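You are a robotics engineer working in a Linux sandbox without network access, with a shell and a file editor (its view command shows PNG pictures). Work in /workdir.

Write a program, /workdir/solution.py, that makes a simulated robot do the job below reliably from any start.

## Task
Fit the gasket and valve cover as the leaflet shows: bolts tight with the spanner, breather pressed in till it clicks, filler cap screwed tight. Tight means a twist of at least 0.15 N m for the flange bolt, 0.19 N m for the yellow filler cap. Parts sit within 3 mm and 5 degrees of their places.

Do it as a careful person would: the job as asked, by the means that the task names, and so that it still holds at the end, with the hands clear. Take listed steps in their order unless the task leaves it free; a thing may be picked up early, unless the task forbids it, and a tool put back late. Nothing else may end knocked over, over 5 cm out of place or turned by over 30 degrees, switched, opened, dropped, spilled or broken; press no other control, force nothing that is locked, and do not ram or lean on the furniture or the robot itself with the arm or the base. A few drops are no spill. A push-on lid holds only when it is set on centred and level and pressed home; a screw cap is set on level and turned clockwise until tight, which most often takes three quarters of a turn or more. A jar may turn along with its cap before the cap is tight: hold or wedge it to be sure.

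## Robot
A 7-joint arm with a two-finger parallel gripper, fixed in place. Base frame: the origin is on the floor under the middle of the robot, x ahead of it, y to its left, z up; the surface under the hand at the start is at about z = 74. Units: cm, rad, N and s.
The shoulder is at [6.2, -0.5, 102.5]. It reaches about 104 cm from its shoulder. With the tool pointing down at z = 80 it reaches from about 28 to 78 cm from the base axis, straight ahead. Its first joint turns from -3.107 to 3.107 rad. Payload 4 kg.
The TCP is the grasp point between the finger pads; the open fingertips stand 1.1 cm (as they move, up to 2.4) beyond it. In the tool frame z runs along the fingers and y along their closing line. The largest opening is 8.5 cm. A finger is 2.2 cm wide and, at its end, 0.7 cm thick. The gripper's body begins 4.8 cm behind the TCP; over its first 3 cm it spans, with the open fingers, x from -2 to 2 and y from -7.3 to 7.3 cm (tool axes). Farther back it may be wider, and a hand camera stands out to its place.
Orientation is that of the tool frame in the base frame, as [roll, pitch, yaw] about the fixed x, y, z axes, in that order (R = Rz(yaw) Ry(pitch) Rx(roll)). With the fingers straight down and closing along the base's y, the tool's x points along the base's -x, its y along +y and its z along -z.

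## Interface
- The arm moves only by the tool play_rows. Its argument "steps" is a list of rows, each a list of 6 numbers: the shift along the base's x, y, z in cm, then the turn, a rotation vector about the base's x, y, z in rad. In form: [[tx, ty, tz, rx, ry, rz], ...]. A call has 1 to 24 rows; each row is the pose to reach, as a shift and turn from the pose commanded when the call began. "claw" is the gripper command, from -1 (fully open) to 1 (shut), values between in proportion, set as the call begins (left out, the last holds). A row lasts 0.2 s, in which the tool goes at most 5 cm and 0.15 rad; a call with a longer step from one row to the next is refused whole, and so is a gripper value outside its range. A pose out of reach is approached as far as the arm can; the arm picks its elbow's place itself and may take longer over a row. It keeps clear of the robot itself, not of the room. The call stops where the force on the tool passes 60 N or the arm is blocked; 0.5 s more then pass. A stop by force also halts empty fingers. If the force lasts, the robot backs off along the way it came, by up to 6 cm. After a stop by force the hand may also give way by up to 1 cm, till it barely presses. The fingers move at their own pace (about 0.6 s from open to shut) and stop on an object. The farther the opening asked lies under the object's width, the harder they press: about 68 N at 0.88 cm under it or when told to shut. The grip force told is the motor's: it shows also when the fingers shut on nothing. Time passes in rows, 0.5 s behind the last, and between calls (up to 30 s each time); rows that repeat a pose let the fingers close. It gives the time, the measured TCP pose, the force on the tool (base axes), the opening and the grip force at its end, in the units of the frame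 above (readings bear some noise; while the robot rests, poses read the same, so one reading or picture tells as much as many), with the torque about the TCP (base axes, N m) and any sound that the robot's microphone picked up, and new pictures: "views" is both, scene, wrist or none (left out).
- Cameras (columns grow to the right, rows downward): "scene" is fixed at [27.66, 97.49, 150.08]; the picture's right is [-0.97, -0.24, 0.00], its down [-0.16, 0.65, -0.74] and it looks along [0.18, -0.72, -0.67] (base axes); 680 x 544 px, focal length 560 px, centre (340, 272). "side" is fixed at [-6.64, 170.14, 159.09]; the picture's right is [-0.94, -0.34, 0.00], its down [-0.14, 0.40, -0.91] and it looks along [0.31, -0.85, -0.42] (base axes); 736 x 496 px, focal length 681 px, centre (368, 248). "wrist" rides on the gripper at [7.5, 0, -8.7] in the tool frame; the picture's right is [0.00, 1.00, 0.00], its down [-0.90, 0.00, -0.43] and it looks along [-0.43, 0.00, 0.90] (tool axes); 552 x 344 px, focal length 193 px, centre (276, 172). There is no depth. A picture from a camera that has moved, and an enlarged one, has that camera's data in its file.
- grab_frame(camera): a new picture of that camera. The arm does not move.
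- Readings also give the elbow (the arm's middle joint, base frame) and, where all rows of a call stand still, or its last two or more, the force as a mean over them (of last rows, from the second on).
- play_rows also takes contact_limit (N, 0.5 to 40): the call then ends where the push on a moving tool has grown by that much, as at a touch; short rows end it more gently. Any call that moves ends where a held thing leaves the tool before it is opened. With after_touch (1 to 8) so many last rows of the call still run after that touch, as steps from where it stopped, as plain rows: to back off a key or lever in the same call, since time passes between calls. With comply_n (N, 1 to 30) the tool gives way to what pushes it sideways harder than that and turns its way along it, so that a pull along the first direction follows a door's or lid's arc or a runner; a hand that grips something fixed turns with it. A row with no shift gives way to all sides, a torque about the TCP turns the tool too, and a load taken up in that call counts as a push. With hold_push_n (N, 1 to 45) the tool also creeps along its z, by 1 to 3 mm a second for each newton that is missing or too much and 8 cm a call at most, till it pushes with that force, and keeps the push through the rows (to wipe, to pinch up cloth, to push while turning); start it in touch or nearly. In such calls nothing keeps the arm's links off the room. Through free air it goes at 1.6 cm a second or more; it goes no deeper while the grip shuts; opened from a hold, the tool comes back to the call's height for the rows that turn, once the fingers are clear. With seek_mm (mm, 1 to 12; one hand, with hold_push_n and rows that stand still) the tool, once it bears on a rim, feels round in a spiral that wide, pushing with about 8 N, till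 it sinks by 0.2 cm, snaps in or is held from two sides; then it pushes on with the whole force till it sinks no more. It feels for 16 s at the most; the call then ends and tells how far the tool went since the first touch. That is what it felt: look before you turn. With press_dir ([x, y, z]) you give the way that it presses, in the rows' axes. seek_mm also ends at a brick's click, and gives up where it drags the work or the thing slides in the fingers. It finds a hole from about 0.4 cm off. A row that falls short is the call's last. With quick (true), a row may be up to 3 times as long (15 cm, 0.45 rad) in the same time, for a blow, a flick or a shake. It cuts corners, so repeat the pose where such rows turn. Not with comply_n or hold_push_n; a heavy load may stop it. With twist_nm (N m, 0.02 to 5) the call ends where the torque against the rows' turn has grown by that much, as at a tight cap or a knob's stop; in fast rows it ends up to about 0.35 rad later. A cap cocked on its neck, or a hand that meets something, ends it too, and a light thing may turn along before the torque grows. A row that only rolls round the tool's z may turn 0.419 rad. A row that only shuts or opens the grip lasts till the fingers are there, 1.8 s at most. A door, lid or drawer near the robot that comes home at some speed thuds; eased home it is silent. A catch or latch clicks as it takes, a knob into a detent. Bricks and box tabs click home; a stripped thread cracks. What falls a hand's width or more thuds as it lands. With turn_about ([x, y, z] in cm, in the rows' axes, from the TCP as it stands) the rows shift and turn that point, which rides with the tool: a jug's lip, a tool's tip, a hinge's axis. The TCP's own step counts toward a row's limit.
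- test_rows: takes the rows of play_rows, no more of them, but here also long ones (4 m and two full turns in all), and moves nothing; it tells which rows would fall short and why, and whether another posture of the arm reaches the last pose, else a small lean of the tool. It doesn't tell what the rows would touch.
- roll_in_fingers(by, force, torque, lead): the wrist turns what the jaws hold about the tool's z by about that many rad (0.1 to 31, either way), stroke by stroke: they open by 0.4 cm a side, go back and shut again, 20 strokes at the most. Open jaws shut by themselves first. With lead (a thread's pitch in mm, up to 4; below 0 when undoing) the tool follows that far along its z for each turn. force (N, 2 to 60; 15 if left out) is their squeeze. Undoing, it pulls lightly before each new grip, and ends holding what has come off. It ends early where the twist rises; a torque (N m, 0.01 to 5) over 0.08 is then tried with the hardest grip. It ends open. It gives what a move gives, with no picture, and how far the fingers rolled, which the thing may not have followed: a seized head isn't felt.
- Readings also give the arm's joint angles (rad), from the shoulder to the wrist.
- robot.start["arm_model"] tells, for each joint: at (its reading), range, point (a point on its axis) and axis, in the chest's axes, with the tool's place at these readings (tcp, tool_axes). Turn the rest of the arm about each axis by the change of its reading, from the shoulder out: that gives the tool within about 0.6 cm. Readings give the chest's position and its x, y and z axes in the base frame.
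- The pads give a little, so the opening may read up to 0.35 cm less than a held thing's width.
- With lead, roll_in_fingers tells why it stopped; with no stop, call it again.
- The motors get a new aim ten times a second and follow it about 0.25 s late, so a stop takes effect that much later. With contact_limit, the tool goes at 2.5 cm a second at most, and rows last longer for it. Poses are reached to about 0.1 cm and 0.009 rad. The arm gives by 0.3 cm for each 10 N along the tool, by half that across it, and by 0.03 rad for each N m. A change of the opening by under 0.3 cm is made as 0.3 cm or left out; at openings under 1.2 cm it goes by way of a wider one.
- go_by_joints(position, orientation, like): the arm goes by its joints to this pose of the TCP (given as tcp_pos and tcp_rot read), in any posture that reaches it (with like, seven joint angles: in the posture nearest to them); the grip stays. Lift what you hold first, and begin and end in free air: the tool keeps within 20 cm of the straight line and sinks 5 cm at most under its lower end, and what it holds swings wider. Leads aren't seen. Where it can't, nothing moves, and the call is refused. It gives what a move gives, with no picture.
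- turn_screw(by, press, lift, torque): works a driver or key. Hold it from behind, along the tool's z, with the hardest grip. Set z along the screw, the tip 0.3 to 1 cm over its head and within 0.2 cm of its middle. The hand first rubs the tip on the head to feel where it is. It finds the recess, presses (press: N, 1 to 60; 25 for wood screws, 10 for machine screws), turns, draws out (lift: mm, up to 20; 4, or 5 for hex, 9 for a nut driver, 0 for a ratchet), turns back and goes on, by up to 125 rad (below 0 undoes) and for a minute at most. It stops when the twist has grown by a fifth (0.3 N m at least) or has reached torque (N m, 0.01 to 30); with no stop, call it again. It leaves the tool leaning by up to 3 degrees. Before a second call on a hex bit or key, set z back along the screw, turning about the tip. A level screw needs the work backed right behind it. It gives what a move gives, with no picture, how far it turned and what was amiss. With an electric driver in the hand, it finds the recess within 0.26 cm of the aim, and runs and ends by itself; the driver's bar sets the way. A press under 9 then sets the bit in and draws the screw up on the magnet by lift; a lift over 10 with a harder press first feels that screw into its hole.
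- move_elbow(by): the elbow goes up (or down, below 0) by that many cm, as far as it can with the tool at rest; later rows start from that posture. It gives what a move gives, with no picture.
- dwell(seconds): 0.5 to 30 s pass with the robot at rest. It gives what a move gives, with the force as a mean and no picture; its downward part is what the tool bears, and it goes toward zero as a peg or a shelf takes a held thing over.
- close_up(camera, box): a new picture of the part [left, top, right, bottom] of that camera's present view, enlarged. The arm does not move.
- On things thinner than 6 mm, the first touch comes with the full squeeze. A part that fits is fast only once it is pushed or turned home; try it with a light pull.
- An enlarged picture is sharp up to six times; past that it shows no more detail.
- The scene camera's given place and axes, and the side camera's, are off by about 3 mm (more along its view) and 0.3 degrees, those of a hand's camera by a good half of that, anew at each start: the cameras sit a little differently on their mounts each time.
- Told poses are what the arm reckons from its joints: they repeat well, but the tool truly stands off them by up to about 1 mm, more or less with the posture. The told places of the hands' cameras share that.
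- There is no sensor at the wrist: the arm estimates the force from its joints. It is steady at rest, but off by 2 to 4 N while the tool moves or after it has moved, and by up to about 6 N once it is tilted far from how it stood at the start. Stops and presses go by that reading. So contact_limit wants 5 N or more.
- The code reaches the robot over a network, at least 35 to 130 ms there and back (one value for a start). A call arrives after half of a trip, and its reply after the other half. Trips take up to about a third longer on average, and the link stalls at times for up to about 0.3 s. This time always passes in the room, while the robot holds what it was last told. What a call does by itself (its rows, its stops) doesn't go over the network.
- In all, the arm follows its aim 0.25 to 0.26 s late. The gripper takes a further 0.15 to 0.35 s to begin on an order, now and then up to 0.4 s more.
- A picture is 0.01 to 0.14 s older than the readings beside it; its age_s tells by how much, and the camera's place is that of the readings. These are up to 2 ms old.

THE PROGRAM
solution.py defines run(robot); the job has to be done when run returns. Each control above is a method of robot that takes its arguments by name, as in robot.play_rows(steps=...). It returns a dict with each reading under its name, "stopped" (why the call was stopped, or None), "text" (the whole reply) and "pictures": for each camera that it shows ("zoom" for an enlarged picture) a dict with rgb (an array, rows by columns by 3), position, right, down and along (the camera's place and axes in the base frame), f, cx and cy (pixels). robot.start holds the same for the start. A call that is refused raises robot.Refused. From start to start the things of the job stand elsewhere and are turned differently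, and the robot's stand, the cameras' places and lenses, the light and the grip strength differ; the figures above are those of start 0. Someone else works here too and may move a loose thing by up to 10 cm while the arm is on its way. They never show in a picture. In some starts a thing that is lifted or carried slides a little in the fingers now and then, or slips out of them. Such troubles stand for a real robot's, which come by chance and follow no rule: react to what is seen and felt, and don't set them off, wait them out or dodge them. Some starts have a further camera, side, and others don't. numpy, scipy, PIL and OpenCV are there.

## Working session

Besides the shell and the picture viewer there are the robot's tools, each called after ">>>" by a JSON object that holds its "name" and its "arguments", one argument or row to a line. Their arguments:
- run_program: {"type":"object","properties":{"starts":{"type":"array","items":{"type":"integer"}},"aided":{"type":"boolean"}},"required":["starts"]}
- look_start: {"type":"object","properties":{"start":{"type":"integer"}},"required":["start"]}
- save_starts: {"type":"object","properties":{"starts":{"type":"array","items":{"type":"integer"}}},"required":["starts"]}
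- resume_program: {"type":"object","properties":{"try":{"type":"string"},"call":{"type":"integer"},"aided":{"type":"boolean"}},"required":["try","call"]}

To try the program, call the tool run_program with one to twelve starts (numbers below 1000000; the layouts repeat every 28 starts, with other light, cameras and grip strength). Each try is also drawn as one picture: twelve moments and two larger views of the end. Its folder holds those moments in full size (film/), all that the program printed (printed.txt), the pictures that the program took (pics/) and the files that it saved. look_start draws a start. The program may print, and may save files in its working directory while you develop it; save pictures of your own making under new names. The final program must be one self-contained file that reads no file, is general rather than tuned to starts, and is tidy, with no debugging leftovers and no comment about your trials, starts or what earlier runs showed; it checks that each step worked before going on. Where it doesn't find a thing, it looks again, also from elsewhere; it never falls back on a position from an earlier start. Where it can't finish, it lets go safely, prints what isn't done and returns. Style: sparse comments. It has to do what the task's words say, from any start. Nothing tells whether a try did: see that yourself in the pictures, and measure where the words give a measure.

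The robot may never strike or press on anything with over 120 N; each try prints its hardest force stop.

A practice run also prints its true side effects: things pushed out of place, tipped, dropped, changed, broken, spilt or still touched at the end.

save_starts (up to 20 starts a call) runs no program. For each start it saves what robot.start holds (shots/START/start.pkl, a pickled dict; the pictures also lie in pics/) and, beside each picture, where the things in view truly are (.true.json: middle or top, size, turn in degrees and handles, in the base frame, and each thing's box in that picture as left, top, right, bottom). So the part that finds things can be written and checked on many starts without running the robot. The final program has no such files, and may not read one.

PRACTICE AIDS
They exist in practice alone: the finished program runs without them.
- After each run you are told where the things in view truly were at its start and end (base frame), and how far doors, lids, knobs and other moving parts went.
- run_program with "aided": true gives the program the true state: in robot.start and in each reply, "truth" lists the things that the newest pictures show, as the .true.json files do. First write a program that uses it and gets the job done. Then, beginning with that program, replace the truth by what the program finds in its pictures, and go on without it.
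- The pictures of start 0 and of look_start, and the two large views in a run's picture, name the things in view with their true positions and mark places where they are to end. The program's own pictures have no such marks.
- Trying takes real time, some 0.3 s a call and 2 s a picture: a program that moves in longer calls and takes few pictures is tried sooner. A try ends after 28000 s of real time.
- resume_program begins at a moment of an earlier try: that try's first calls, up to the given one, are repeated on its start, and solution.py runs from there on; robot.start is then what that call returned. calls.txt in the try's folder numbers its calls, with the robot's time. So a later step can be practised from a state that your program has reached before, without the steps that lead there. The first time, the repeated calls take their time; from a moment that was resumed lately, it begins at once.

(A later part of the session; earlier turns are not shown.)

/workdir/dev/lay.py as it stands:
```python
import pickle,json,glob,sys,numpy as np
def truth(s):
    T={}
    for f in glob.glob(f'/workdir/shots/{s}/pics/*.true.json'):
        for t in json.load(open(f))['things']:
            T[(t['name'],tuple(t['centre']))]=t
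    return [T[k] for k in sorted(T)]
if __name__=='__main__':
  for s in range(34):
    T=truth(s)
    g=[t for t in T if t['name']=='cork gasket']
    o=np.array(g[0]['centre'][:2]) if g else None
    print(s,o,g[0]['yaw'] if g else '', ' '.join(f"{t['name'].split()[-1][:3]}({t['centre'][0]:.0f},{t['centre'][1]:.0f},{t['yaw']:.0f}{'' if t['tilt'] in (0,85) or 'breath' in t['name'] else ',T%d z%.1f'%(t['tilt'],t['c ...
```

```bash
cd /workdir && cat src/h_hand.py src/z_dev.py
```

```text
# ---------------------------------------------------------------- taking and setting down

def cloud(points, spacing, radius, margin=0.0):
    """Spheres that fill the box round points, widened by margin."""
    low, high = points.min(0) - margin * (X + Y), points.max(0) + margin * (X + Y)
    return balls(*[np.linspace(a, b, int(np.ceil((b - a) / spacing)) + 1) for a, b in zip(low, high)], radius)


def towards(goals, room=1.4, rise=HOVER):
    """What it costs a hold to bring its part to one of the goals and to open there by room."""
    def onward(hold, obstacles):
        way = easiest(goals, hold.held, obstacles, (hold.width, min(hold.width + room, FULLY_OPEN)), rise=rise)
        return way and way[0]

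    return onward


def remembered(onward):
    memo = {}

    def cost(hold, obstacles):
        key = tuple(np.round(hold.held(np.eye(3)).ravel(), 1))
        if key not in memo:
            memo[key] = onward(hold, obstacles)
        return memo[key]

    return cost


class Hand:
    def __init__(self, arm, bench):
        self.arm, self.bench = arm, bench
        self.part = self.hold = self.held = self.seen = self.origin = None

    @property
    def thing(self):
        return self.arm.pose * self.held

    def take(self, part, onward):
        """Picks up a part in a hold that onward accepts, first moving it to a better place if need be."""
        bench, onward = self.bench, remembered(onward)
        direct = [hold for hold in HOLDS[part] if hold.direct]

        def effort(thing):
            for penalty, holds, later in ((0, direct, onward), (50, HOLDS[part], lambda *_: 0)):
                choice = choose_hold(holds, thing, bench.obstacles(thing), later)
                if choice:
                    return penalty + choice[0]
            return np.inf

        thing = min(bench.loose[part], key=effort, default=None)
        for _ in range(4):
            thing = bench.locate(part, thing)
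            choice = choose_hold(direct, thing, bench.obstacles(thing), onward)
            if choice:
                return self.grasp(part, thing, *choice[1:])
            thing = self.move_aside(part, thing, lambda place, obstacles: choose_hold(direct[:12], place, obstacles, onward))
        raise Trouble("the %s cannot be taken as it is needed" % part.name)

    def free_places(self, part, thing, obstacles):
        top, middle = self.bench.top, part.shape.middle * (X + Y)
        lying = part.rest.shifted(Z * (TABLE - part.rest(part.shape.points)[:, 2].min()) - middle)
        footprint = cloud(lying(part.shape.points) * (X + Y) + Z * (TABLE + 0.4), 1.0, 0.3, 1.2 if part.large else 3.5)
        spots = [top([x, y, -TABLE]) for x in range(-16, 9, 3) for y in range(-50, 51, 3)]
        spots.sort(key=lambda p: np.linalg.norm((p - thing.p)[:2]) + 2 * abs(np.linalg.norm((p - SHOULDER)[:2]) - 54))
        for p in spots:
            if obstacles.gaps(np.r_[p + Z * (TABLE + 7.1), 7.0][None]) > 0:
                for yaw in np.arange(12) * np.pi / 6:
                    if obstacles.gaps(carried(flat(p, yaw), footprint)).min() > 0:
                        yield flat(p, yaw) * lying

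    def move_aside(self, part, thing, suits):
        obstacles = self.bench.obstacles(thing)
        places = list(islice((p for p in self.free_places(part, thing, obstacles) if suits(p, obstacles)), 24))
        choice = choose_hold(HOLDS[part], thing, obstacles, remembered(towards(places)))
        say('aside', part.name, len(places), bool(choice))  # DEV
        if not choice:
            dev_mark(DEV['job'], 'stuck')  # DEV
            raise Trouble("the %s cannot be reached" % part.name)
        self.grasp(part, thing, *choice[1:])
        return self.put_down(places)

    def grasp(self, part, thing, hold, q):
        arm, bench = self.arm, self.bench
        arm.grip(hold.gape)
        bench.go((thing * hold.tool).shifted(HOVER * Z), q)
        fit = Fit(bench.pictures(part, thing), part.shape, thing, part.freedom, 0.4)
        now = unrolled(fit.pose) if part.round else fit.pose
        say('grasp', part.name, HOLDS[part].index(hold), hold.cost, hold.gape, 'hover', thing.inv() * now, fit.quality)  # DEV
        if fit.quality < 0.3 or part.apart(now, thing) > (0.8 if part.large else 0.4):
            raise Trouble("the %s is no longer where it was" % part.name)
        goal = now * hold.tool
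        arm.settle(goal, contact_limit=10)
        if np.linalg.norm(arm.pose.p - goal.p) < 0.25:
            arm.grip(hold.width - 0.35 if part is gasket else 0)
        if abs(arm.opening - hold.width) > 0.3:
            last()  # DEV
            arm.grip(hold.gape)
            arm.shift(HOVER * Z)
            raise Trouble("the %s was not gripped" % part.name)
        bench.loose[part].remove(thing)
        self.part, self.hold, self.origin = part, hold, now
        self.held = hold.held.shifted(arm.pose.inv()(goal.p) * (X + Z))
        if hold.direct and not part.large:
            self.seen = self.sighted(self.held * now.inv() * fit.pose)[0]
        arm.shift(HOVER * Z, step=0.8, contact_limit=25)
        self.check()

    def check(self):
        if abs(self.arm.opening - self.hold.width) > 0.35:
            part, self.part = self.part, None
            self.bench.loose[part].append(flat(self.thing.p * (X + Y), self.origin.yaw) * part.rest)
            raise Trouble("the %s slipped out of the fingers" % part.name)

    def sighted(self, guess):
        """The held part in the tool's frame as the hand camera sees it, and how far that looks from guess."""
        arm, part = self.arm, self.part
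        pivot = Pose(Z * (fingertip(arm.opening) - 0.5))
        if part.round:
            pivot = guess * Pose(X * guess.inv()(pivot.p))
        freedom = (0.6, 0.04, 0.4, 0.4 if part is bolt else 0.02, 0.15, 0.02)
        shape = part.shape.moved(pivot.inv() * guess)
        views = (self.bench.pictures(part, arm.pose * guess) if part.large
                 else [arm.snap((arm.pose * pivot)(shape.points), margin=0.8)])
        fit = Fit(views, shape, arm.pose * pivot, freedom, 0.5)
        change = max(np.abs(e.misses(fit.pose) - e.misses(arm.pose * pivot)).max(initial=0) / e.scale for e in fit.edges)
        say('sighted', part.name, (arm.pose * pivot).inv() * fit.pose, fit.quality, change, 'prior', dev_err(part, self.thing, arm.pose))  # DEV
        return arm.pose.inv() * fit.pose * pivot.inv() * guess, change

    def watch(self):
        """Follows any slide of the part in the fingers."""
        self.check()
        if self.part.large:
            self.held = self.sighted(self.held)[0]
        elif self.hold.direct:
            seen, change = self.sighted(self.seen)
            if change > 0.08:
                self.held, self.seen = seen * self.seen.inv() * self.held, seen
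                say('SLID', dev_err(self.part, self.thing, self.arm.pose))  # DEV

    def carry(self, goals, room=1.4, rise=HOVER):
        """Brings the part over the goal that is easiest to reach, and returns that goal."""
        widths = (self.hold.width, min(self.hold.width + room, FULLY_OPEN))
        way = easiest(goals, self.hold.held, self.bench.obstacles(), widths, rise=rise)
        if not way:
            raise Trouble("the %s cannot be brought to its place" % self.part.name)
        _, goal, q = way
        load = carried(self.held, cloud(self.part.shape.points, 3.0, 0.1))
        try:
            self.bench.go((goal * self.hold.held.inv()).shifted(rise * Z), q, load)
        finally:
            self.check()
        self.watch()
        return goal

    def steer(self, goal, point=(0, 0, 0)):
        """Brings the part to goal, most exactly at its point."""
        stop = self.arm.settle(goal * self.held.inv(), self.held(point), contact_limit=10)
        self.check()
        return stop

    def lower(self, goal, force, beyond=0.4):
        """Lowers the part until it bears on something; returns how far above goal that is."""
        for _ in range(2):
            before = self.thing.p[2] - goal.p[2]
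            self.arm.shift(-(before + beyond) * Z, step=0.15, contact_limit=force)
            self.check()
            left = self.thing.p[2] - goal.p[2]
            if left < 0.3:
                break
        return left

    def release(self, width, away=HOVER * Z):
        """Lets go and draws back; returns where the part was left."""
        part, thing, self.part = self.part, self.thing, None
        self.bench.loose[part].append(thing)
        self.arm.grip(min(width, FULLY_OPEN))
        self.arm.shift(away, step=0.8, contact_limit=25)
        return thing

    def put_down(self, places):
        goal = self.carry(places)
        self.steer(goal.shifted(0.7 * Z))
        self.lower(goal, 8, beyond=0.15)
        return self.release(self.hold.width + 1.4)

    def let_go(self):
        """Gets clear after a mishap, putting back whatever is still held."""
        arm = self.arm
        if self.part is None and arm.reply["finger_force"] > 5:
            arm.grip(min(arm.opening + 1.2, FULLY_OPEN))
        arm.shift(3 * Z, contact_limit=25)
        if self.part:
            try:
                self.put_down([self.origin])
            except Trouble:
                if self.part:
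                    self.lower(self.origin, 8)
                    self.release(self.hold.width + 1.4)


# DEV-ONLY SECTION
import pickle, inspect, time
DEV = dict(n=0, truth=None, log=None)
STD = ('clock','tcp_pos','tcp_rot','ft_force','torque','opening','finger_force','joint angles','elbow','chest position','chest axes',"joints allow a turn about the tool's z of")
def dev_log(*a):
    if DEV['log'] is None: DEV['log'] = open('log.txt', 'w')
    builtins.print(*a, file=DEV['log'], flush=True)
def dev_picture(reply, view, camera):
    DEV['n'] += 1
    who = [f.function for f in inspect.stack(0)[2:6]]
    view.number = DEV['n']
    pic = dict(reply['pictures']['zoom']); pic['rgb'] = cv2.imencode('.png', view.rgb)[1]
    pickle.dump(dict(pic=pic, p=view.tool.p, R=view.tool.R, cp=view.pose.p, cR=view.pose.R, truth=reply.get('truth'), opening=view.opening, who=who, camera=camera), open('v%03d.pkl' % DEV['n'], 'wb'))
    dev_log('PIC', DEV['n'], camera, who)
class DevRobot:
    def __init__(self, robot):
        self.r = robot; self.Refused = robot.Refused; self.n = 0
        s = dict(robot.start)
        if 'arm_model' not in s or s.get('clock', 1) > 0:
            s = dict(robot.dwell(seconds=0.5)); s['pictures'] = {}
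            for k in ('wrist', 'scene', 'side'):
                s['pictures'][k] = robot.grab_frame(camera=k)['pictures'][k]
            self.n = 4
        self.start = s
    def __getattr__(self, name):
        def f(**kw):
            r = getattr(self.r, name)(**kw)
            self.n += 1
            if r.get('truth'): DEV['truth'] = r['truth']
            if 'tcp_pos' in r:
                k = {a: round(b, 2) if isinstance(b, float) else b for a, b in kw.items() if a not in ('steps', 'like', 'position', 'orientation')}
                extra = [l for l in r['text'].split('\n') if l.split(':')[0] not in STD and l != r['stopped'] and not l.startswith('stops so')]
                who = [x.function for x in inspect.stack(0)[1:7] if x.function not in ('play', 'line', 'call', 'shift', 'run', '<module>')][:2]
                DEV['line'] = ' '.join(map(str, (self.n, r['clock'], name[:4], k, r['tcp_pos'], r['tcp_rot'], 'F', r['ft_force'], 'T', r['torque'], 'o', r['opening'], r['finger_force'], (r['stopped'] or '').split('; the commanded')[0], extra or '')))
                dev_log(DEV['line'], '/'.join(who), 'q', r['joint angles'])
            return r
        return f
def say(*a):
    a = [np.round(x, 2).tolist() if isinstance(x, (np.ndarray, float)) else '<%s %s>' % (np.round(x.p, 2).tolist(), np.round(np.degrees(rotvec(x.R)), 1).tolist()) if isinstance(x, Pose) else x for x in a]
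    dev_log('#', *a)
def last(tag=''): dev_log('#', DEV['line'])
def tru(name): return [t for t in DEV['truth'] or [] if name in t['name']]

def dev_fit(fit, views):
    import os
    DEV['f'] = DEV.get('f', 0) + 1
    rec = [(getattr(e.view, 'number', 0), e.view.project(fit.pose(e.points)).astype(np.float32), e.found.astype(np.float32), e.weight.astype(np.float32)) for e in fit.edges]
    pickle.dump((rec, fit.quality, fit.pose.p, fit.pose.R), open('fits.pkl', 'ab'))
def tru(name): return [(t['centre'], t['yaw'], t['tilt']) for t in DEV['truth'] or [] if name in t['name']]

def dev_err(part, pose, frame=None):
    c = pose(part.shape.middle * ([1, 0, 0] if part is spanner else 1)); T = tru(part.name)
    if not T: return part.name[:3] + '?'
    t = min(T, key=lambda t: np.linalg.norm(t[0] - c)); d = np.array(t[0]) - c
    if frame: d = d @ frame.R
    return '%s(%d,%d,%d;%d)' % (part.name[:3], *np.round(d * 10), t[2])
def dev_enc(x):
    if isinstance(x, Pose): return ('POSE', x.p.tolist(), x.R.tolist())
    if isinstance(x, Part): return ('PART', PARTS.index(x))
    if isinstance(x, Hold): return [('HOLD', i, HOLDS[p].index(x)) for i, p in enumerate(PARTS) if x in HOLDS[p]][0]
    if isinstance(x, np.ndarray): return ('ARR', x.tolist())
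    if isinstance(x, dict): return {dev_enc(k): dev_enc(v) for k, v in x.items() if not isinstance(v, (Arm, Bench, View, Hand))}
    if isinstance(x, list): return [dev_enc(v) for v in x]
    if isinstance(x, np.generic): return x.item()
    return x if isinstance(x, (int, float, str, set, tuple)) else None
def dev_dec(x):
    if isinstance(x, tuple) and x and x[0] == 'POSE': return Pose(x[1], x[2])
    if isinstance(x, tuple) and x and x[0] == 'PART': return PARTS[x[1]]
    if isinstance(x, tuple) and x and x[0] == 'HOLD': return HOLDS[PARTS[x[1]]][x[2]]
    if isinstance(x, tuple) and x and x[0] == 'ARR': return np.array(x[1])
    if isinstance(x, dict): return {dev_dec(k): dev_dec(v) for k, v in x.items()}
    if isinstance(x, list): return [dev_dec(v) for v in x]
    return x
def dev_mark(job, name):
    dev_log('MARK', name, job.arm.robot.n, DEV.get('name'), 'cpu %.0f' % time.process_time())
    open('state_%s.txt' % name, 'w').write(repr(dev_enc(dict(step=DEV.get('step'), n=job.arm.robot.n, arm=dict(correction=job.arm.correction, gain=job.arm.gain, aim=job.arm.aim), bench=vars(job.bench), hand=vars(job.hand), job=vars(job)))))
STATE = None
STOP = 99
def dev_steps(job, steps):
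    DEV['job'], DEV['troubles'], first = job, [], 0
    if STATE:
        s = dev_dec(STATE); first = s['step']
        for o, k in ((job.arm, 'arm'), (job.bench, 'bench'), (job.hand, 'hand'), (job, 'job')): vars(o).update({a: b for a, b in s[k].items() if b is not None})
        job.arm.robot.n += s['n']
    def wrapped(i, name, step):
        def f():
            again = DEV.get('step') == i
            DEV['step'], DEV['name'], DEV['again'] = i, name, DEV['again'] + 'r' if again else ''
            dev_mark(job, str(i) + DEV['again']); step()
        return name, f
    return [wrapped(i, *s) for i, s in enumerate(steps)][first:STOP]
def dev_trouble(name, trouble):
    dev_log('# TROUBLE', name, trouble); DEV['troubles'].append('%d %s' % (DEV['step'], str(trouble)[:60]))
import builtins
def print(*a): dev_log('PRINT', *a)
def dev_end(steps):
    builtins.print('FAILED at ' + steps[0][0] if steps else 'DONE', '; '.join(DEV['troubles']))
    dev_log('# END', 'FAILED at ' + steps[0][0] if steps else 'DONE')
```

```bash
cd /workdir && cat src/i_job.py
```

```text
# ---------------------------------------------------------------- the job

BOLT_TWIST, CAP_TWIST = 0.6, 0.6
BOLT_TIP = np.array([4.3, 0, 0])
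THREAD = 0.55
HEX_TOP, HEX_ACROSS = 0.83, 0.98
JAW_HEIGHT = HEX_TOP - 0.26
STANDOFF = 2.0
SWEEP = np.radians(np.arange(0, 66, 5))


def jaws_at(centre, slope, yaw, off):
    """The spanner with its jaws drawn off a bolt's centre, the shaft rising by slope."""
    along = heading(yaw + JAW_ANGLE)
    return flat(centre - off * along, yaw).turned(np.cross(Z, along) * slope, centre)


class Job:
    def __init__(self, robot):
        self.arm = Arm(robot)
        self.bench = Bench(self.arm)
        self.hand = Hand(self.arm, self.bench)
        self.spanner_rest = None

    @property
    def mouths(self):
        return self.bench.fitted[cover][0](np.column_stack([BOLT_HOLES, np.full(len(BOLT_HOLES), BOSS_HEIGHT)]))

    def fix(self, part, thing, seat):
        self.bench.loose[part].remove(thing)
        self.bench.fitted[part].append(seat)

    def inspect(self, part, thing, seat, allowed):
        """Checks that the gasket or the cover lies on its seat."""
        bench = self.bench
        bench.look(bench.head.p, 27, bench.head.yaw)
        fit = Fit(bench.pictures(part, seat), part.shape, seat, (0.5, 0.5, 0.3, 0.05, 0.05, 0.03), 0.5)
        level = Fit([e.view for e in fit.edges[::len(fit.edges) // 2]], part.shape, flat(fit.pose.p, fit.pose.yaw).at_height(seat.p[2]), FLAT_FREEDOM, 0.2)
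        say('laid', part.name, seat.inv() * fit.pose, fit.quality, seat.inv() * level.pose, level.quality, dev_err(part, level.pose), tru(part.name))  # DEV
        if level.quality < 0.4 or part.apart(level.pose, seat) > allowed or part.apart(fit.pose, level.pose) > 0.5:
            bench.loose[part] = [fit.pose]
            raise Trouble("the %s does not lie on its seat" % part.name)
        self.fix(part, thing, level.pose)

    def lay_gasket(self):
        hand, seat = self.hand, self.bench.head
        hand.take(gasket, towards([seat.shifted(Z)]))
        hand.carry([seat.shifted(Z)])
        goal = seat * Pose(0.7 * Z, rot(np.cross(seat.inv()(self.arm.pose.p) * X, Z) * 0.013))
        hand.steer(goal.shifted(Z))
        hand.lower(goal, 6)
        self.inspect(gasket, hand.release(2.0), seat, 0.25)

    def lay_cover(self):
        hand, seat = self.hand, self.bench.head.shifted(GASKET_THICK * Z)
        hand.take(cover, towards([seat]))
        hand.carry([seat])
        hand.steer(seat.shifted(Z))
        say('lower', hand.lower(seat, 10))
        self.inspect(cover, hand.release(hand.hold.gape), seat, 0.25)

    def stand_over(self, point, yaws, widths, skip, rise):
        """Brings the open fingers over point, as upright as the arm can; returns the pose with their tips on it."""
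        arm, obstacles = self.arm, self.bench.obstacles(skip)
        back = np.cross(heading(bearing(point - SHOULDER)), Z)
        for lean in np.arange(0, 0.3, 0.02):
            poses = [down(point + Z * fingertip(widths[0]), yaw).turned(back * lean, point) for yaw in yaws]
            way = easiest(poses, Pose(), obstacles, widths, rise=rise)
            if way:
                say('over', lean, way[2])  # DEV
                arm.grip(widths[1])
                self.bench.go(way[1].shifted(rise * Z), way[2])
                return way[1]
        raise Trouble("the hand cannot get over a part")

    def insert_bolt(self, k):
        arm, bench, hand, mouth = self.arm, self.bench, self.hand, self.mouths[k]
        goals = upright_at(mouth + 3.0 * Z)
        hand.take(bolt, towards(goals, 2.0))
        goal = hand.carry(goals, 2.0, 3.0)
        arm.snap([mouth, mouth + 6 * Z], 'scene', 2)  # DEV
        hand.steer(goal.shifted(1.6 * Z), BOLT_TIP)
        say('aim', dev_err(bolt, hand.thing), (hand.thing(BOLT_TIP) - mouth))  # DEV
        if hand.lower(goal, 6, beyond=0) > 0.5:
            say('SEEK', hand.thing(BOLT_TIP) - mouth)  # DEV
            arm.play([arm.aim] * 3, hold_push_n=8, seek_mm=5, press_dir=[0, 0, -1])
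            last()  # DEV
            if hand.thing.p[2] - goal.p[2] > 1.0 or np.linalg.norm((hand.thing.p - mouth)[:2]) > 0.7:
                raise Trouble("the bolt did not go into its hole")
        backwards = -unit(arm.pose.R[:, 2] * (X + Y))
        arm.grip(2.6)
        thing = hand.release(2.6, 3 * backwards + Z)
        standing = Pose(mouth + THREAD * Z, goal.R)
        fit = Fit([arm.snap(mouth + 1.5 * Z, margin=2.5)], BOLT_HEAD, standing, (0.3, 0.05, 0.05, 0.4, 0, 0), 0.4)
        say('stands', standing.inv() * fit.pose, fit.quality, dev_err(bolt, standing))  # DEV
        if fit.quality < 0.4:
            raise Trouble("the bolt does not stand in its hole")
        self.fix(bolt, thing, standing)

    def run_down(self, k):
        """Turns a bolt in with a light grip, only as far as it runs freely."""
        arm, bolts, mouth = self.arm, self.bench.fitted[bolt], self.mouths[k]
        pose = self.stand_over(bolts[k].p + 0.3 * Z, np.arange(8) * np.pi / 4, (HEX_ACROSS, 2.2), bolts[k], 2.0)
        if arm.settle(pose, contact_limit=10):
            raise Trouble("the fingers did not get round the bolt's head")
        for _ in range(4):
            stop = arm.call("roll_in_fingers", by=31, force=7, torque=0.04, lead=1.0)
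            last(); say(dev_err(bolt, Pose(mouth, UPRIGHT)))  # DEV
            if stop or arm.reply["fingers rolled"] < 12:
                break
        arm.shift(2 * Z, contact_limit=25)
        bolts[k] = Pose(mouth, bolts[k].R)

    def swing_of(self, k, held, obstacles):
        """The easiest stretch through which the spanner can turn a bolt, as (cost, slope, last yaw); or None."""
        centre = self.mouths[k] + JAW_HEIGHT * Z
        shaft = balls(np.arange(-15.5, -1.9, 0.5), [-0.4, 0.4], [0], 0.38)
        for slope in (0.06, 0.13, 0.22):
            ways = []
            for yaw in np.arange(0, 2 * np.pi - 0.01, SWEEP[1]):
                way = True
                for jaws in (jaws_at(centre, slope, yaw, off) for off in (0, STANDOFF)):
                    way = (way and obstacles.gaps(carried(jaws, shaft)).min() > 0
                           and ease(jaws * held.inv(), obstacles, (1.0,), 2.0, 0.25))
                ways.append(way)
            swings = [((ways * 2)[i:i + len(SWEEP)], i * SWEEP[1]) for i in range(len(ways))]
            swings = [(max(way[0] for way in swing) + 5 * slope, slope, yaw) for swing, yaw in swings
                      if all(swing) and np.abs(np.diff([way[1] for way in swing], axis=0)).max() < 1.2]
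            if swings:
                return min(swings)
        return None

    def take_spanner(self, k):
        def onward(hold, obstacles):
            swings = [self.swing_of(n, hold.held, obstacles) for n in range(k, bolt.count)]
            return swings[0] and np.mean([swing[0] if swing else 20 for swing in swings])

        self.hand.take(spanner, onward)
        self.spanner_rest = self.spanner_rest or self.hand.origin

    def return_spanner(self):
        hand = self.hand
        if hand.part is None:
            hand.take(spanner, towards([self.spanner_rest]))
        thing = self.bench.locate(spanner, hand.put_down([self.spanner_rest]))
        if spanner.apart(thing, self.spanner_rest) > 3:
            raise Trouble("the spanner is not back on its rest")

    def twist(self, centre):
        return self.arm.torque[2] + np.cross(self.arm.pose.p - centre, self.arm.force)[2] / 100

    def tighten(self, k):
        arm, hand = self.arm, self.hand
        if hand.part and not self.swing_of(k, hand.hold.held, self.bench.obstacles()):
            self.return_spanner()
        if not hand.part:
            self.take_spanner(k)
        centre = self.mouths[k] + JAW_HEIGHT * Z
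        _, slope, end = self.swing_of(k, hand.hold.held, self.bench.obstacles())
        jaws = partial(jaws_at, centre, slope)

        def circle_to(a, b):
            arm.play([jaws(yaw, STANDOFF) * hand.held.inv() for yaw in np.r_[np.linspace(a, b, 16), b]])

        yaw = end + SWEEP[-1] - np.pi / 6
        hand.carry([jaws(yaw, STANDOFF)], 0.0, 2.0)
        hand.steer(jaws(yaw, STANDOFF))
        for _ in range(12):
            view = arm.snap([hand.thing.p, centre], margin=1.4)
            head, size, clarity = hexagon(view, flat(centre + (HEX_TOP - JAW_HEIGHT) * Z, 0), HEX_ACROSS)
            say('hex', head.p - self.mouths[k], head.yaw, size, clarity, 'spanner', dev_err(spanner, hand.thing))  # DEV
            centre[:2] = head.p[:2]
            start = end + SWEEP[-1] - (end + SWEEP[-1] + JAW_ANGLE - head.yaw) % (np.pi / 3)
            circle_to(yaw, start)
            yaw, twists = start, [0.0]
            hand.steer(jaws(yaw, 1.7))
            arm.line(jaws(yaw, 0.1) * hand.held.inv(), step=0.2, contact_limit=10)
            engaged = np.linalg.norm(hand.thing.p - centre) < 0.4
            while engaged and yaw > end + 0.05 and min(twists[-2:]) < BOLT_TWIST:
                yaw -= np.radians(5)
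                arm.play([jaws(yaw, 0.1) * hand.held.inv()] * 3, twist_nm=0.8)
                twists.append(self.twist(centre))
            say('stroke', engaged, np.degrees([start, end]), np.round(twists, 2))  # DEV
            arm.line(jaws(yaw, STANDOFF) * hand.held.inv(), step=0.4)
            hand.watch()
            if min(twists[-2:]) >= BOLT_TWIST:
                arm.shift(2 * Z)
                return
        raise Trouble("a bolt did not come tight")

    def press_breather(self):
        arm, hand = self.arm, self.hand
        goals = upright_at(self.bench.fitted[cover][0](GROMMET))
        hand.take(breather, towards(goals))
        goal = hand.carry(goals, rise=3.0)
        arm.snap([goal.p, goal.p + 6 * Z], 'scene', 2)  # DEV
        hand.steer(goal.shifted(1.6 * Z), 1.2 * X)
        say('aim', dev_err(breather, hand.thing))  # DEV
        arm.heard = ""
        say(hand.lower(goal, 6))
        start = arm.force[2]
        for _ in range(18):
            if "snap" in arm.heard or arm.force[2] - start > 48 or arm.play([arm.aim.shifted(-0.15 * Z)] * 3):
                break
        say('pressed', arm.heard, arm.force[2] - start, hand.thing.p - goal.p, tru('breather'))  # DEV
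        arm.shift(Z * 0.012 * max(arm.force[2] - start, 0), step=0.2)
        thing = hand.release(hand.hold.width + 1.4, Z - 3 * unit(arm.pose.R[:, 2] * (X + Y)))
        if "snap" not in arm.heard:
            raise Trouble("the breather did not click in")
        self.fix(breather, thing, goal)

    def set_cap(self):
        hand = self.hand
        goals = [flat(self.bench.fitted[cover][0](FILLER - 0.2 * Z), yaw) for yaw in np.arange(12) * np.pi / 6]
        hand.take(cap, towards(goals, rise=2.0))
        goal = hand.carry(goals, rise=2.0)
        hand.steer(goal.shifted(0.7 * Z))
        say('aim', dev_err(cap, hand.thing), hand.lower(goal, 6))
        self.fix(cap, hand.release(hand.hold.width + 1.4, 2.8 * Z), goal)

    def screw_cap(self):
        arm, thing = self.arm, self.bench.fitted[cap][0]
        pose = self.stand_over(thing.p + 2.35 * Z, (thing.yaw, thing.yaw + np.pi), (1.2, 3.2), thing, 1.8)
        fit = Fit(self.bench.pictures(cap, thing), CAP, thing, FLAT_FREEDOM, 0.4)
        say('cap', thing.inv() * fit.pose, fit.quality, tru('cap'))  # DEV
        arm.settle(pose, contact_limit=10)
        for _ in range(6):
            arm.grip(0)
            arm.play([arm.aim.turned(-Z * a, thing.p) for a in np.linspace(0, np.pi, 24)], hold_push_n=6, twist_nm=0.5)
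            last(); say(tru('cap'))  # DEV
            if arm.reply["stopped"]:
                twists = []
                while len(twists) < 8 and max(twists, default=0) < CAP_TWIST:
                    arm.play([arm.aim.turned(-Z * 0.02, thing.p)] * 3)
                    twists.append(self.twist(thing.p))
                say(np.round(twists, 2))  # DEV
                if twists[-1] >= CAP_TWIST:
                    arm.play([arm.pose] * 2)
                    arm.grip(3.2)
                    arm.shift(2.2 * Z)
                    return
            arm.grip(5.6)
            pose = pose.turned(pose.R[:, 2] * -wrap(arm.pose.yaw - pose.yaw)).at_height(arm.pose.p[2])
            turns = [pose.turned(-pose.R[:, 2] * a) for a in np.linspace(0, np.pi, 23)]
            arm.play(turns + turns[-1:])
        raise Trouble("the filler cap did not come tight")

    def stand_clear(self):
        self.bench.look(self.bench.top([-10, 0, 0]), 42, self.bench.head.yaw)

    def steps(self):
        bolts = range(bolt.count)
        return ([("find the cylinder head", self.bench.find_head), ("find the parts", self.bench.survey),
                 ("lay the gasket", self.lay_gasket), ("lay the cover", self.lay_cover)]
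                + [("%s bolt %d" % (name, k + 1), partial(step, k)) for k in bolts
                   for name, step in (("insert", self.insert_bolt), ("run down", self.run_down))]
                + [("tighten bolt %d" % (k + 1), partial(self.tighten, k)) for k in bolts]
                + [("put the spanner back", self.return_spanner), ("press the breather in", self.press_breather),
                   ("set the filler cap on", self.set_cap), ("screw the filler cap tight", self.screw_cap)])

    def attempt(self, name, step, tries=3):
        for _ in range(tries):
            try:
                step()
                return True
            except (Trouble, self.arm.robot.Refused) as trouble:
                print("%s: %s" % (name, trouble))
                dev_trouble(name, trouble)  # DEV
                self.hand.let_go()
        return False


def run(robot):
    robot = DevRobot(robot)  # DEV
    job = Job(robot)
    steps = job.steps()
    steps = dev_steps(job, steps)  # DEV
    while steps and job.attempt(*steps[0]):
        del steps[0]
    if job.bench.head:
        job.attempt("stand clear", job.stand_clear)
    print("Not done: " + ", ".join(name for name, _ in steps) if steps else "Done.")
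    dev_end(steps)  # DEV
```

```bash
cd /workdir && cat exp/roll.py dev/ed.py dev/u.py dev/mk.sh && wc -l dev/*.py && cat dev/mock.py && ls runs | tail -30 && ls shots | head -50 | tr '\n' ' '
```

```text
def _run_down(self, k):
    arm, bolts, mouth = self.arm, self.bench.fitted[bolt], self.mouths[k]
    out = bearing(mouth - SHOULDER)
    pose = self.stand_over(bolts[k].p + 0.3 * Z, [out + 0.52], (HEX_ACROSS, 2.2), bolts[k], 2.0)
    arm.settle(pose, contact_limit=10)
    done = 0
    for i in range(40):
        stop = arm.call("roll_in_fingers", by=1.05, force=7, torque=0.06, lead=1.0)
        done += arm.reply["fingers rolled"]
        say('R', i, done, arm.reply['strokes'], arm.pose.p, arm.pose.yaw, arm.force, stop)
        arm.settle(pose.shifted(-Z * min(THREAD, done / 2 / np.pi * 0.1)), turn=0.14)
        if i % 8 == 7: arm.snap(mouth, margin=2); say(dev_err(bolt, Pose(mouth, UPRIGHT)))
    arm.shift(2 * Z, contact_limit=25)
Job.run_down = _run_down
STOP = 12
def sub(path, a, b):
    path='/workdir/src/'+path; s=open(path).read(); assert s.count(a)>=1,(path,a); open(path,'w').write(s.replace(a,b))
def cut(path, a, b, new):
    path='/workdir/src/'+path; s=open(path).read(); i=s.index(a); j=s.index(b,i+1) if b else len(s); open(path,'w').write(s[:i]+new+s[j:])
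import sys,pickle,glob,json,os
sys.path.insert(0,'/workdir/dev')
exec(open('/workdir/src/a_base.py').read())
from mont import mont
np.set_printoptions(precision=3,suppress=True,linewidth=170)
def rundir(n):
    return sorted(glob.glob('/workdir/runs/%03d_*'%n))[0] if isinstance(n,int) else '/workdir/runs/'+n
def load(run,name):
    f=glob.glob(rundir(run)+f'/**/{name}.pkl',recursive=True)[0]
    d=pickle.load(open(f,'rb'));v=View(d['pic']);v.tool=Pose(d['p'],d['R']);v.truth=d.get('truth');v.d=d;return v
def grid(v,frame,half,step,tick=1):
    im,_=v.plan(frame,half,step);im=im.copy()
    h,w=im.shape[:2]
    o=im.copy()
    for k in np.arange(-int(half[0]/tick),int(half[0]/tick)+1)*tick:
        x=int(round(w//2+k/step));cv2.line(o,(x,0),(x,h),(0,255,255),1);cv2.putText(im,'%g'%k,(x+2,12),0,.4,(0,255,255),1)
    for k in np.arange(-int(half[1]/tick),int(half[1]/tick)+1)*tick:
        y=int(round(h//2+k/step));cv2.line(o,(0,y),(w,y),(0,255,255),1);cv2.putText(im,'%g'%k,(2,y-2),0,.4,(0,255,255),1)
    return cv2.addWeighted(im,.8,o,.2,0)
def show(ims,cols=2,path='/workdir/dev/v.png'): mont(ims,cols,path)
def tri(obs):
    A=np.zeros((3,3));b=np.zeros(3)
    for v,uv in obs:
        d=v.ray(np.array(uv,float));M=np.eye(3)-np.outer(d,d);A+=M;b+=M@v.pose.p
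    P=np.linalg.solve(A,b)
    return P,[np.round(v.project(P)-uv,1) for v,uv in obs]
from lay import truth
def start(s): return pickle.load(open(f'/workdir/shots/{s}/start.pkl','rb'))
def true_head(s):
    g=[t for t in truth(s%28) if t['name']=='cork gasket'][0]
    yaw=np.radians(round((g['yaw']+90)/45)*45)
    c=np.array(g['centre']);
    if s%28==15: c=np.array([66,-10.5,0])
    return flat(flat([c[0],c[1],81.8],yaw)([1,30.5,0]),yaw)
TOP=lambda p,a=0: Pose(p,rot(Z*a)@np.array([[0,1,0],[1,0,0],[0,0,-1.]]))
def pic(run,n):
    d=pickle.load(open(rundir(run)+'/v%03d.pkl'%n,'rb'));d['pic']['rgb']=cv2.imdecode(d['pic']['rgb'],1)
    v=View(d['pic']);v.pose=Pose(d['cp'],d['cR']);v.tool=Pose(d['p'],d['R']);v.truth=d.get('truth');v.opening=d['opening'];v.who=d['who'];v.number=n;v.camera=d['camera'];return v
def tagged(run,tag):
    return [pic(run,int(l.split()[2])) for l in open(rundir(run)+'/log.txt') if l.startswith('TAG') and l.split()[1] in tag.split()]
def allpics(run):
    return [pic(run,int(os.path.basename(f)[1:4])) for f in sorted(glob.glob(rundir(run)+'/v[0-9]*.pkl'))]
def lab(im,t):
    im=np.ascontiguousarray(im).copy();cv2.putText(im,str(t),(4,16),0,.55,(0,0,0),3);cv2.putText(im,str(t),(4,16),0,.55,(0,255,255),1);return im
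def runs(n): return [os.path.basename(x) for x in sorted(glob.glob('/workdir/runs/%03d_*'%n),key=lambda x:int(x.split('start')[1].split('_')[0]))]
def snum(r): return int(r.split('start')[1].split('_')[0])
def src(*names):
    for f in sorted(glob.glob('/workdir/src/[b-y]_*.py')): exec(compile(open(f).read(),f,'exec'),globals())
def dev_fit(*a): pass
def dev_log(*a): pass
def say(*a): print(*[np.round(x,3) if isinstance(x,(np.ndarray,float)) else x for x in a])
def draw(fits,v=None,k=2):
    if not isinstance(fits,list): fits=[fits]
    v=v or fits[0].edges[0].view
    im=cv2.resize(v.rgb,None,fx=k,fy=k,interpolation=cv2.INTER_CUBIC)
    for f in fits:
      for e in f.edges:
        if e.view is not v: continue
        for p,q,w in zip(v.project(f.pose(e.points)),e.found,e.weight):
            good=w>.25 and np.linalg.norm(p-q)<1.5
            cv2.circle(im,tuple(np.round(((p+.5)*k-.5)*16).astype(int).tolist()),16,(0,255,0) if good else (255,0,0),-1,cv2.LINE_AA,4)
    return im
_g={}
def gains(run,cam='wrist'):
    if (run,cam) not in _g:
        H=true_head(snum(run)).at_height(74)
        v=tagged(run,'survey' if cam=='wrist' else 'scene')[-1 if cam!='wrist' else 2];im,ok=v.plan(H*Pose([-10,0,0]),(14,60),.5);m=np.median(im[ok],0)
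        _g[run,cam]=np.array([.43,.333,.237])/(m/m.sum())
    return _g[run,cam]
def bal(run,tag):
    vs=tagged(run,tag)
    for v in vs: v.rgb=np.clip(v.rgb*gains(run,v.camera),0,255).astype(np.uint8)
    return vs
def x6(P): return np.r_[P.p*10,rotvec(P.R)*1000].round(1)
#!/bin/bash
export OMP_NUM_THREADS=1 OPENBLAS_NUM_THREADS=1
L=${@:-$(seq 0 27)}
echo $L | tr ' ' '\n' | xargs -P2 -n1 python3 /workdir/dev/mock.py 2>&1 | sort -n -s -k1,1 | cut -c1-260 | head -40
   15 dev/cal.py
   32 dev/coarse.py
   11 dev/col.py
   27 dev/det.py
   13 dev/drops.py
    4 dev/ed.py
   13 dev/lay.py
   16 dev/map.py
   68 dev/mock.py
   17 dev/mont.py
   36 dev/plan.py
   31 dev/pv.py
   35 dev/ref.py
   10 dev/summ.py
   14 dev/track.py
   74 dev/u.py
  416 total
# kinematic mock with perfect sight: tests logic and planning.  usage: mock.py layouts...
exec(open('/workdir/dev/u.py').read());src()
import time,types,traceback
VERB='-v' in sys.argv
DEV={}
def say(*a):
    if VERB or a[0] in('aside','rake'): OUT.append(' '.join(str(np.round(x,2)) if isinstance(x,(float,np.ndarray)) else str(x) for x in a if not isinstance(x,Pose)))
def last(*a): pass
dev_mark=dev_picture=last
def dev_err(*a): return ''
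tru=dev_err
def dev_trouble(n,t): OUT.append('TROUBLE %s: %s'%(n,t))
class Fit:
    def __init__(s,views,shape,guess,*a,**k):
        s.pose=Pose(guess.p,guess.R);s.quality=1.;s.score=1
        s.edges=[types.SimpleNamespace(view=v,misses=lambda p:np.zeros(3),scale=1,weight=np.ones(50)) for v in views]
def hexagon(view,frame,*a,**k): return frame*flat([0,0,0],np.random.rand()),1.,2.
class Mock:
    class Refused(Exception): pass
    def __init__(s,n):
        s.start=start(n);s.q=np.array(s.start['joint angles']);s.pose=forward(s.q)[2];s.open=8.5;s.n=0;s.t=0;s.flips=0
    def rep(s,stop=None,text='',**k):
        s.n+=1
        return dict(tcp_pos=s.pose.p,tcp_rot=Rotation.from_matrix(s.pose.R).as_euler('xyz'),opening=s.open,ft_force=[0,0,0],torque=[0,0,1.],finger_force=0,stopped=stop,text=text+' heard: snap',**{'joint angles':s.q},**k)
    def play_rows(s,steps,claw=None,**k):
        base=prev=s.job.arm.aim;assert 0<len(steps)<=24
        for r in steps:
            p=base.turned(r[3:]).shifted(r[:3]);v=rotvec(prev.R.T@p.R)
            assert np.linalg.norm(p.p-prev.p)<=5 and np.linalg.norm(v)<=(.419 if np.abs(v[:2]).max()<1e-3 else .15),'row too long'
            opts=[o for d in (0,-.01,.01,-.03,.03,-.08,.08,-.2,.2) for o in inverse(p,s.q[2]+d) if slack(o)>-.04]
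            q=min(opts,key=lambda o:np.linalg.norm(o-s.q),default=None)
            if q is None or np.abs(q-s.q).max()>1.5: OUT.append('SHORT');return s.rep(text='out of reach')
            s.q,s.pose,prev=q,p,p;s.t+=.2
        if claw is not None:
            s.open=(1-claw)/2*8.5
            f=sys._getframe(3)
            if f.f_code.co_name=='grasp' and s.open<f.f_locals['hold'].width: s.open=f.f_locals['hold'].width
            elif s.open==0 and 'cap' in f.f_code.co_name: s.open=1.2
        return s.rep('torque' if 'hold_push_n' in k and 'twist_nm' in k and np.random.rand()<.4 else None)
    def go_by_joints(s,position,orientation,like):
        s.t+=np.abs(s.q-like).max()*3+.7;s.q=np.array(like);s.pose=Pose(position,Rotation.from_euler('xyz',orientation).as_matrix());return s.rep()
    def roll_in_fingers(s,**k): return s.rep('the twist rose',**{'fingers rolled':5})
def layout(n):
    f='/workdir/dev/layouts/%d.pkl'%n
    if os.path.exists(f):
        d=pickle.load(open(f,'rb'));return Pose(*d['leaflet']),{p:[Pose(*x) for x in d[p.name]] for p in PARTS}
    top=true_head(n).at_height(74);L={p:[] for p in PARTS};L[spanner]=[top*flat([-17.5,-34.3,1.8],-np.pi/2)]
    for t in truth(n):
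        k=t['name'].split()[-1];c=np.array(t['centre']);y=np.radians(t['yaw']);p=dict(cover=cover,cap=cap,gasket=gasket,valve=breather,bolt=bolt).get(k)
        if p: L[p].append(flat(c*[1,1,0],y+np.pi/2*p.large)*Pose(-p.shape.middle*X)*p.rest)
    return top*Pose(19*X),L
def make(n):
    r=Mock(n);j=r.job=Job(r);b=j.bench;b.head=true_head(n);b.leaflet,b.loose=layout(n);DEV['job']=j
    j.arm.snap=lambda *a,**k:types.SimpleNamespace(pose=j.arm.pose*j.arm.mount,tool=j.arm.pose)
    return j
_print=print
def print(*a): pass
if __name__=='__main__':
  for n in [int(a) for a in sys.argv[1:] if a[0]!='-'] or range(28):
    OUT=[];t=time.time();j=make(n);res='ok'
    try:
        for name,step in j.steps()[2:]:
            t1=time.time()
            if not j.attempt(name,step,1): res='FAIL';break
            if time.time()-t1>12: OUT.append('slow %s %.0f'%(name,time.time()-t1))
        j.stand_clear()
    except Exception: res='CRASH '+traceback.format_exc(-2)
    _print(n,res,'calls %d sim %.0f cpu %.0f'%(j.arm.robot.n,j.arm.robot.t,time.time()-t),('\n' if VERB else ' | ').join(OUT),flush=True)
009_start27
010_start16
010_start27
011_start16
012_start16
013_start16
014_start16
015_start16
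016_start16
017_start16
018_start16
019_start16
020_start12
020_start16
020_start25
021_start12
021_start16
021_start25
021_start9
022_start0
022_start1
022_start2
022_start25
022_start3
022_start4
022_start5
022_start6
022_start7
022_start9
023_start9
0 1 10 11 12 13 14 15 16 17 18 19 2 20 21 22 23 24 25 26 27 28 29 3 30 31 32 33 34 35 36 37 38 39 4 5 6 7 8 9 
```

View /workdir/start0/pics/000_scene.png

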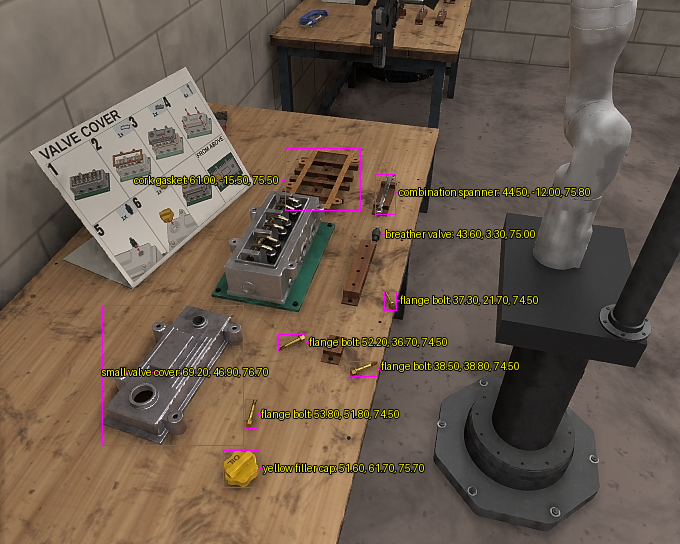

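```bash
cd /workdir && for s in 16 12; do echo == $s; grep -E "^(#|MARK)" runs/021_start$s/log.txt | sed -n '/MARK 12 /,$p' | grep -vE "sighted|measure" | cut -c1-210 | head -48; done
```

```text
== 16
MARK 12 267 tighten bolt 1 cpu 42
# grasp spanner 0 0.0 2.6 hover <[-0.07, 0.03, 0.0] [0.0, 0.0, 0.1]> 0.89
# SLID spa(-1,0,-3;3)
# hex [-0.08, 0.04, 0.83] 0.13 0.98 2.5 spanner spa(-1,0,3;6)
# stroke True [352.42, 330.0] [0.0, 0.15, 0.07, 0.2, 0.27]
# hex [-0.12, 0.04, 0.83] -0.18 1.03 2.38 spanner spa(-1,0,3;6)
# stroke True [394.46, 330.0] [0.0, 0.23, 0.19, 0.18, 0.31, 0.32, 0.08, 0.28, 0.38, 0.38, 0.42, 0.48, 0.53, 0.69]
# SLID spa(-2,1,-3;6)
# hex [-0.12, 0.03, 0.83] -0.2 1.0 2.67 spanner spa(-2,0,3;6)
# stroke False [393.45, 330.0] [0.0]
# hex [-0.09, 0.04, 0.83] -0.22 0.98 2.75 spanner spa(-1,0,3;7)
# stroke False [392.4, 330.0] [0.0]
# hex [-0.07, 0.03, 0.83] -0.23 0.98 2.73 spanner spa(-1,0,3;7)
# stroke False [392.02, 330.0] [0.0]
# hex [-0.08, 0.04, 0.83] -0.22 0.98 2.77 spanner spa(-1,-1,3;6)
# stroke False [392.21, 330.0] [0.0]
# SLID spa(-1,0,-3;6)
# hex [-0.07, 0.03, 0.83] -0.17 0.98 2.74 spanner spa(-1,-1,4;6)
# stroke False [335.29, 330.0] [0.0]
# hex [-0.08, 0.04, 0.83] -0.27 0.97 2.24 spanner spa(-1,0,4;7)
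# stroke False [389.47, 330.0] [0.0]
# hex [-0.07, 0.04, 0.83] -0.22 0.98 2.67 spanner spa(-1,0,4;6)
# stroke True [392.13, 330.0] [0.0, 0.54, 0.67, 0.67]
# SLID spa(-2,0,-6;8)
MARK 13 366 tighten bolt 2 cpu 46
# SLID spa(1,1,-10;13)
# hex [-0.09, 0.01, 0.83] -0.45 0.98 2.27 spanner spa(0,2,9;12)
# stroke True [139.4, 80.0] [0.0, 0.12, 0.06, 0.2, 0.43, 0.16, 0.15, 0.19, 0.12, 0.18, -0.06, 0.01, 0.24]
# SLID spa(2,1,-4;11)
# hex [-0.07, 0.04, 0.83] -0.41 1.01 2.2 spanner spa(1,1,4;11)
# stroke True [141.48, 80.0] [0.0, 0.21, 0.42, 0.24, 0.27, 0.29, 0.19, 0.45, 0.28, 0.1, 0.48, 0.58, 0.8]
# SLID spa(1,0,0;6)
# hex [-0.09, -0.01, 0.83] -0.36 0.98 2.38 spanner spa(0,1,0;6)
# stroke True [144.34, 80.0] [0.0, 0.07, 0.13, 0.12, 0.28, 0.12, 0.16, 0.11, 0.13, 0.27, 0.24, 0.26, 0.16, 0.17]
# SLID spa(0,0,2;2)
# hex [-0.1, 0.05, 0.83] -0.35 1.02 2.49 spanner spa(0,0,-2;2)
# stroke True [85.17, 80.0] [0.0, 1.05]
# SLID spa(0,1,1;1)
# hex [-0.08, 0.05, 0.83] -0.35 1.02 2.42 spanner spa(1,0,-1;1)
# stroke True [144.86, 80.0] [0.0, 0.64, 0.8]
# SLID spa(-1,1,6;2)
MARK 14 443 tighten bolt 3 cpu 47
# hex [-0.06, 0.03, 0.83] -0.13 1.03 2.06 spanner spa(-1,-1,-7;2)
# stroke False [337.39, 305.0] [0.0]
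# SLID spa(-2,1,7;2)
# hex [-0.06, 0.02, 0.83] -0.36 1.02 2.31 spanner spa(-1,-1,-7;2)
# stroke False [324.12, 305.0] [0.0]
# SLID spa(-2,1,6;2)
== 12
MARK 12 250 tighten bolt 1 cpu 42
# grasp spanner 0 0.0 2.6 hover <[-0.02, 0.0, 0.0] [0.0, 0.0, 0.0]> 0.84
# SLID spa(0,1,-1;3)
# hex [-0.01, -0.14, 0.83] 0.08 1.02 2.15 spanner spa(1,-1,1;4)
# stroke True [349.56, 340.0] [0.0, 0.1, 0.1]
# hex [0.05, -0.17, 0.83] -0.06 0.96 1.96 spanner spa(0,-1,1;3)
# stroke True [401.76, 340.0] [0.0, 0.02, -0.04, 0.12, 0.06, 0.1, 0.24, 0.13, 0.22, 0.24, 0.34, 0.67, 0.51]
# SLID spa(1,1,0;4)
# hex [0.03, -0.15, 0.83] -0.01 0.96 2.09 spanner spa(0,-2,0;4)
# stroke True [404.48, 340.0] [0.0, 0.59, 0.55, 0.61, 0.61]
# SLID spa(0,1,-3;5)
MARK 13 306 tighten bolt 2 cpu 47
# SLID spa(0,1,-5;8)
# hex [0.03, -0.24, 0.83] -0.02 0.97 1.9 spanner spa(0,1,4;7)
# stroke True [103.9, 90.0] [0.0, 0.2, 0.07, -0.04]
# SLID spa(-1,1,4;7)
# hex [-0.04, -0.25, 0.83] -0.28 1.03 2.07 spanner spa(1,-1,-4;7)
# stroke False [149.13, 90.0] [0.0]
# SLID spa(-1,0,5;2)
# hex [0.01, -0.24, 0.83] -0.26 1.02 2.13 spanner spa(1,0,-5;2)
# stroke True [150.03, 90.0] [0.0, 0.2, 0.17, 0.33, 0.3, 0.28, 0.25, 0.57, 0.46, 0.5, 0.48, 0.7, 0.72]
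# SLID spa(-1,1,5;1)
MARK 14 344 tighten bolt 3 cpu 48
# SLID spa(13,0,-4;52)
MARK 14r 353 tighten bolt 3 cpu 49
# grasp spanner 0 0.0 2.6 hover <[-0.04, 0.01, 0.0] [0.0, 0.0, -0.0]> 0.74
# SLID spa(0,1,-1;3)
# hex [0.01, -0.16, 0.83] -0.08 0.96 2.07 spanner spa(0,-1,1;4)
# stroke True [340.62, 320.0] [0.0, 0.15, 0.09, 0.12, -0.01]
# SLID spa(1,1,0;4)
# hex [-0.07, -0.13, 0.83] -0.4 1.02 2.07 spanner spa(0,-1,0;4)
# stroke True [382.02, 320.0] [0.0, 0.03, 0.14, 0.1, 0.22, 0.16, 0.25, 0.2, 0.35, 0.42, 0.4, 0.47, 0.6]
# SLID spa(1,2,0;5)
# hex [-0.07, -0.15, 0.83] -0.31 1.03 1.95 spanner spa(0,-2,0;5)
# stroke True [327.01, 320.0] [0.0, 0.42]
# SLID spa(1,1,1;4)
# hex [-0.0, -0.15, 0.83] -0.34 0.96 1.95 spanner spa(0,-1,-1;4)
# stroke True [325.58, 320.0] [0.0, 0.71]
# SLID spa(1,1,1;4)
# hex [-0.01, -0.16, 0.83] -0.37 0.97 2.44 spanner spa(0,-1,-1;4)
# stroke False [383.93, 320.0] [0.0]
# SLID spa(1,1,0;4)
# hex [-0.05, -0.17, 0.83] -0.37 1.01 2.12 spanner spa(1,0,0;4)
# stroke True [384.02, 320.0] [0.0, 0.72, 0.73]
# SLID spa(-1,2,-1;7)
MARK 15 428 tighten bolt 4 cpu 52
# SLID spa(-1,0,4;28)
# hex [0.02, -0.24, 0.83] 0.13 0.97 2.29 spanner spa(1,1,-4;9)
```

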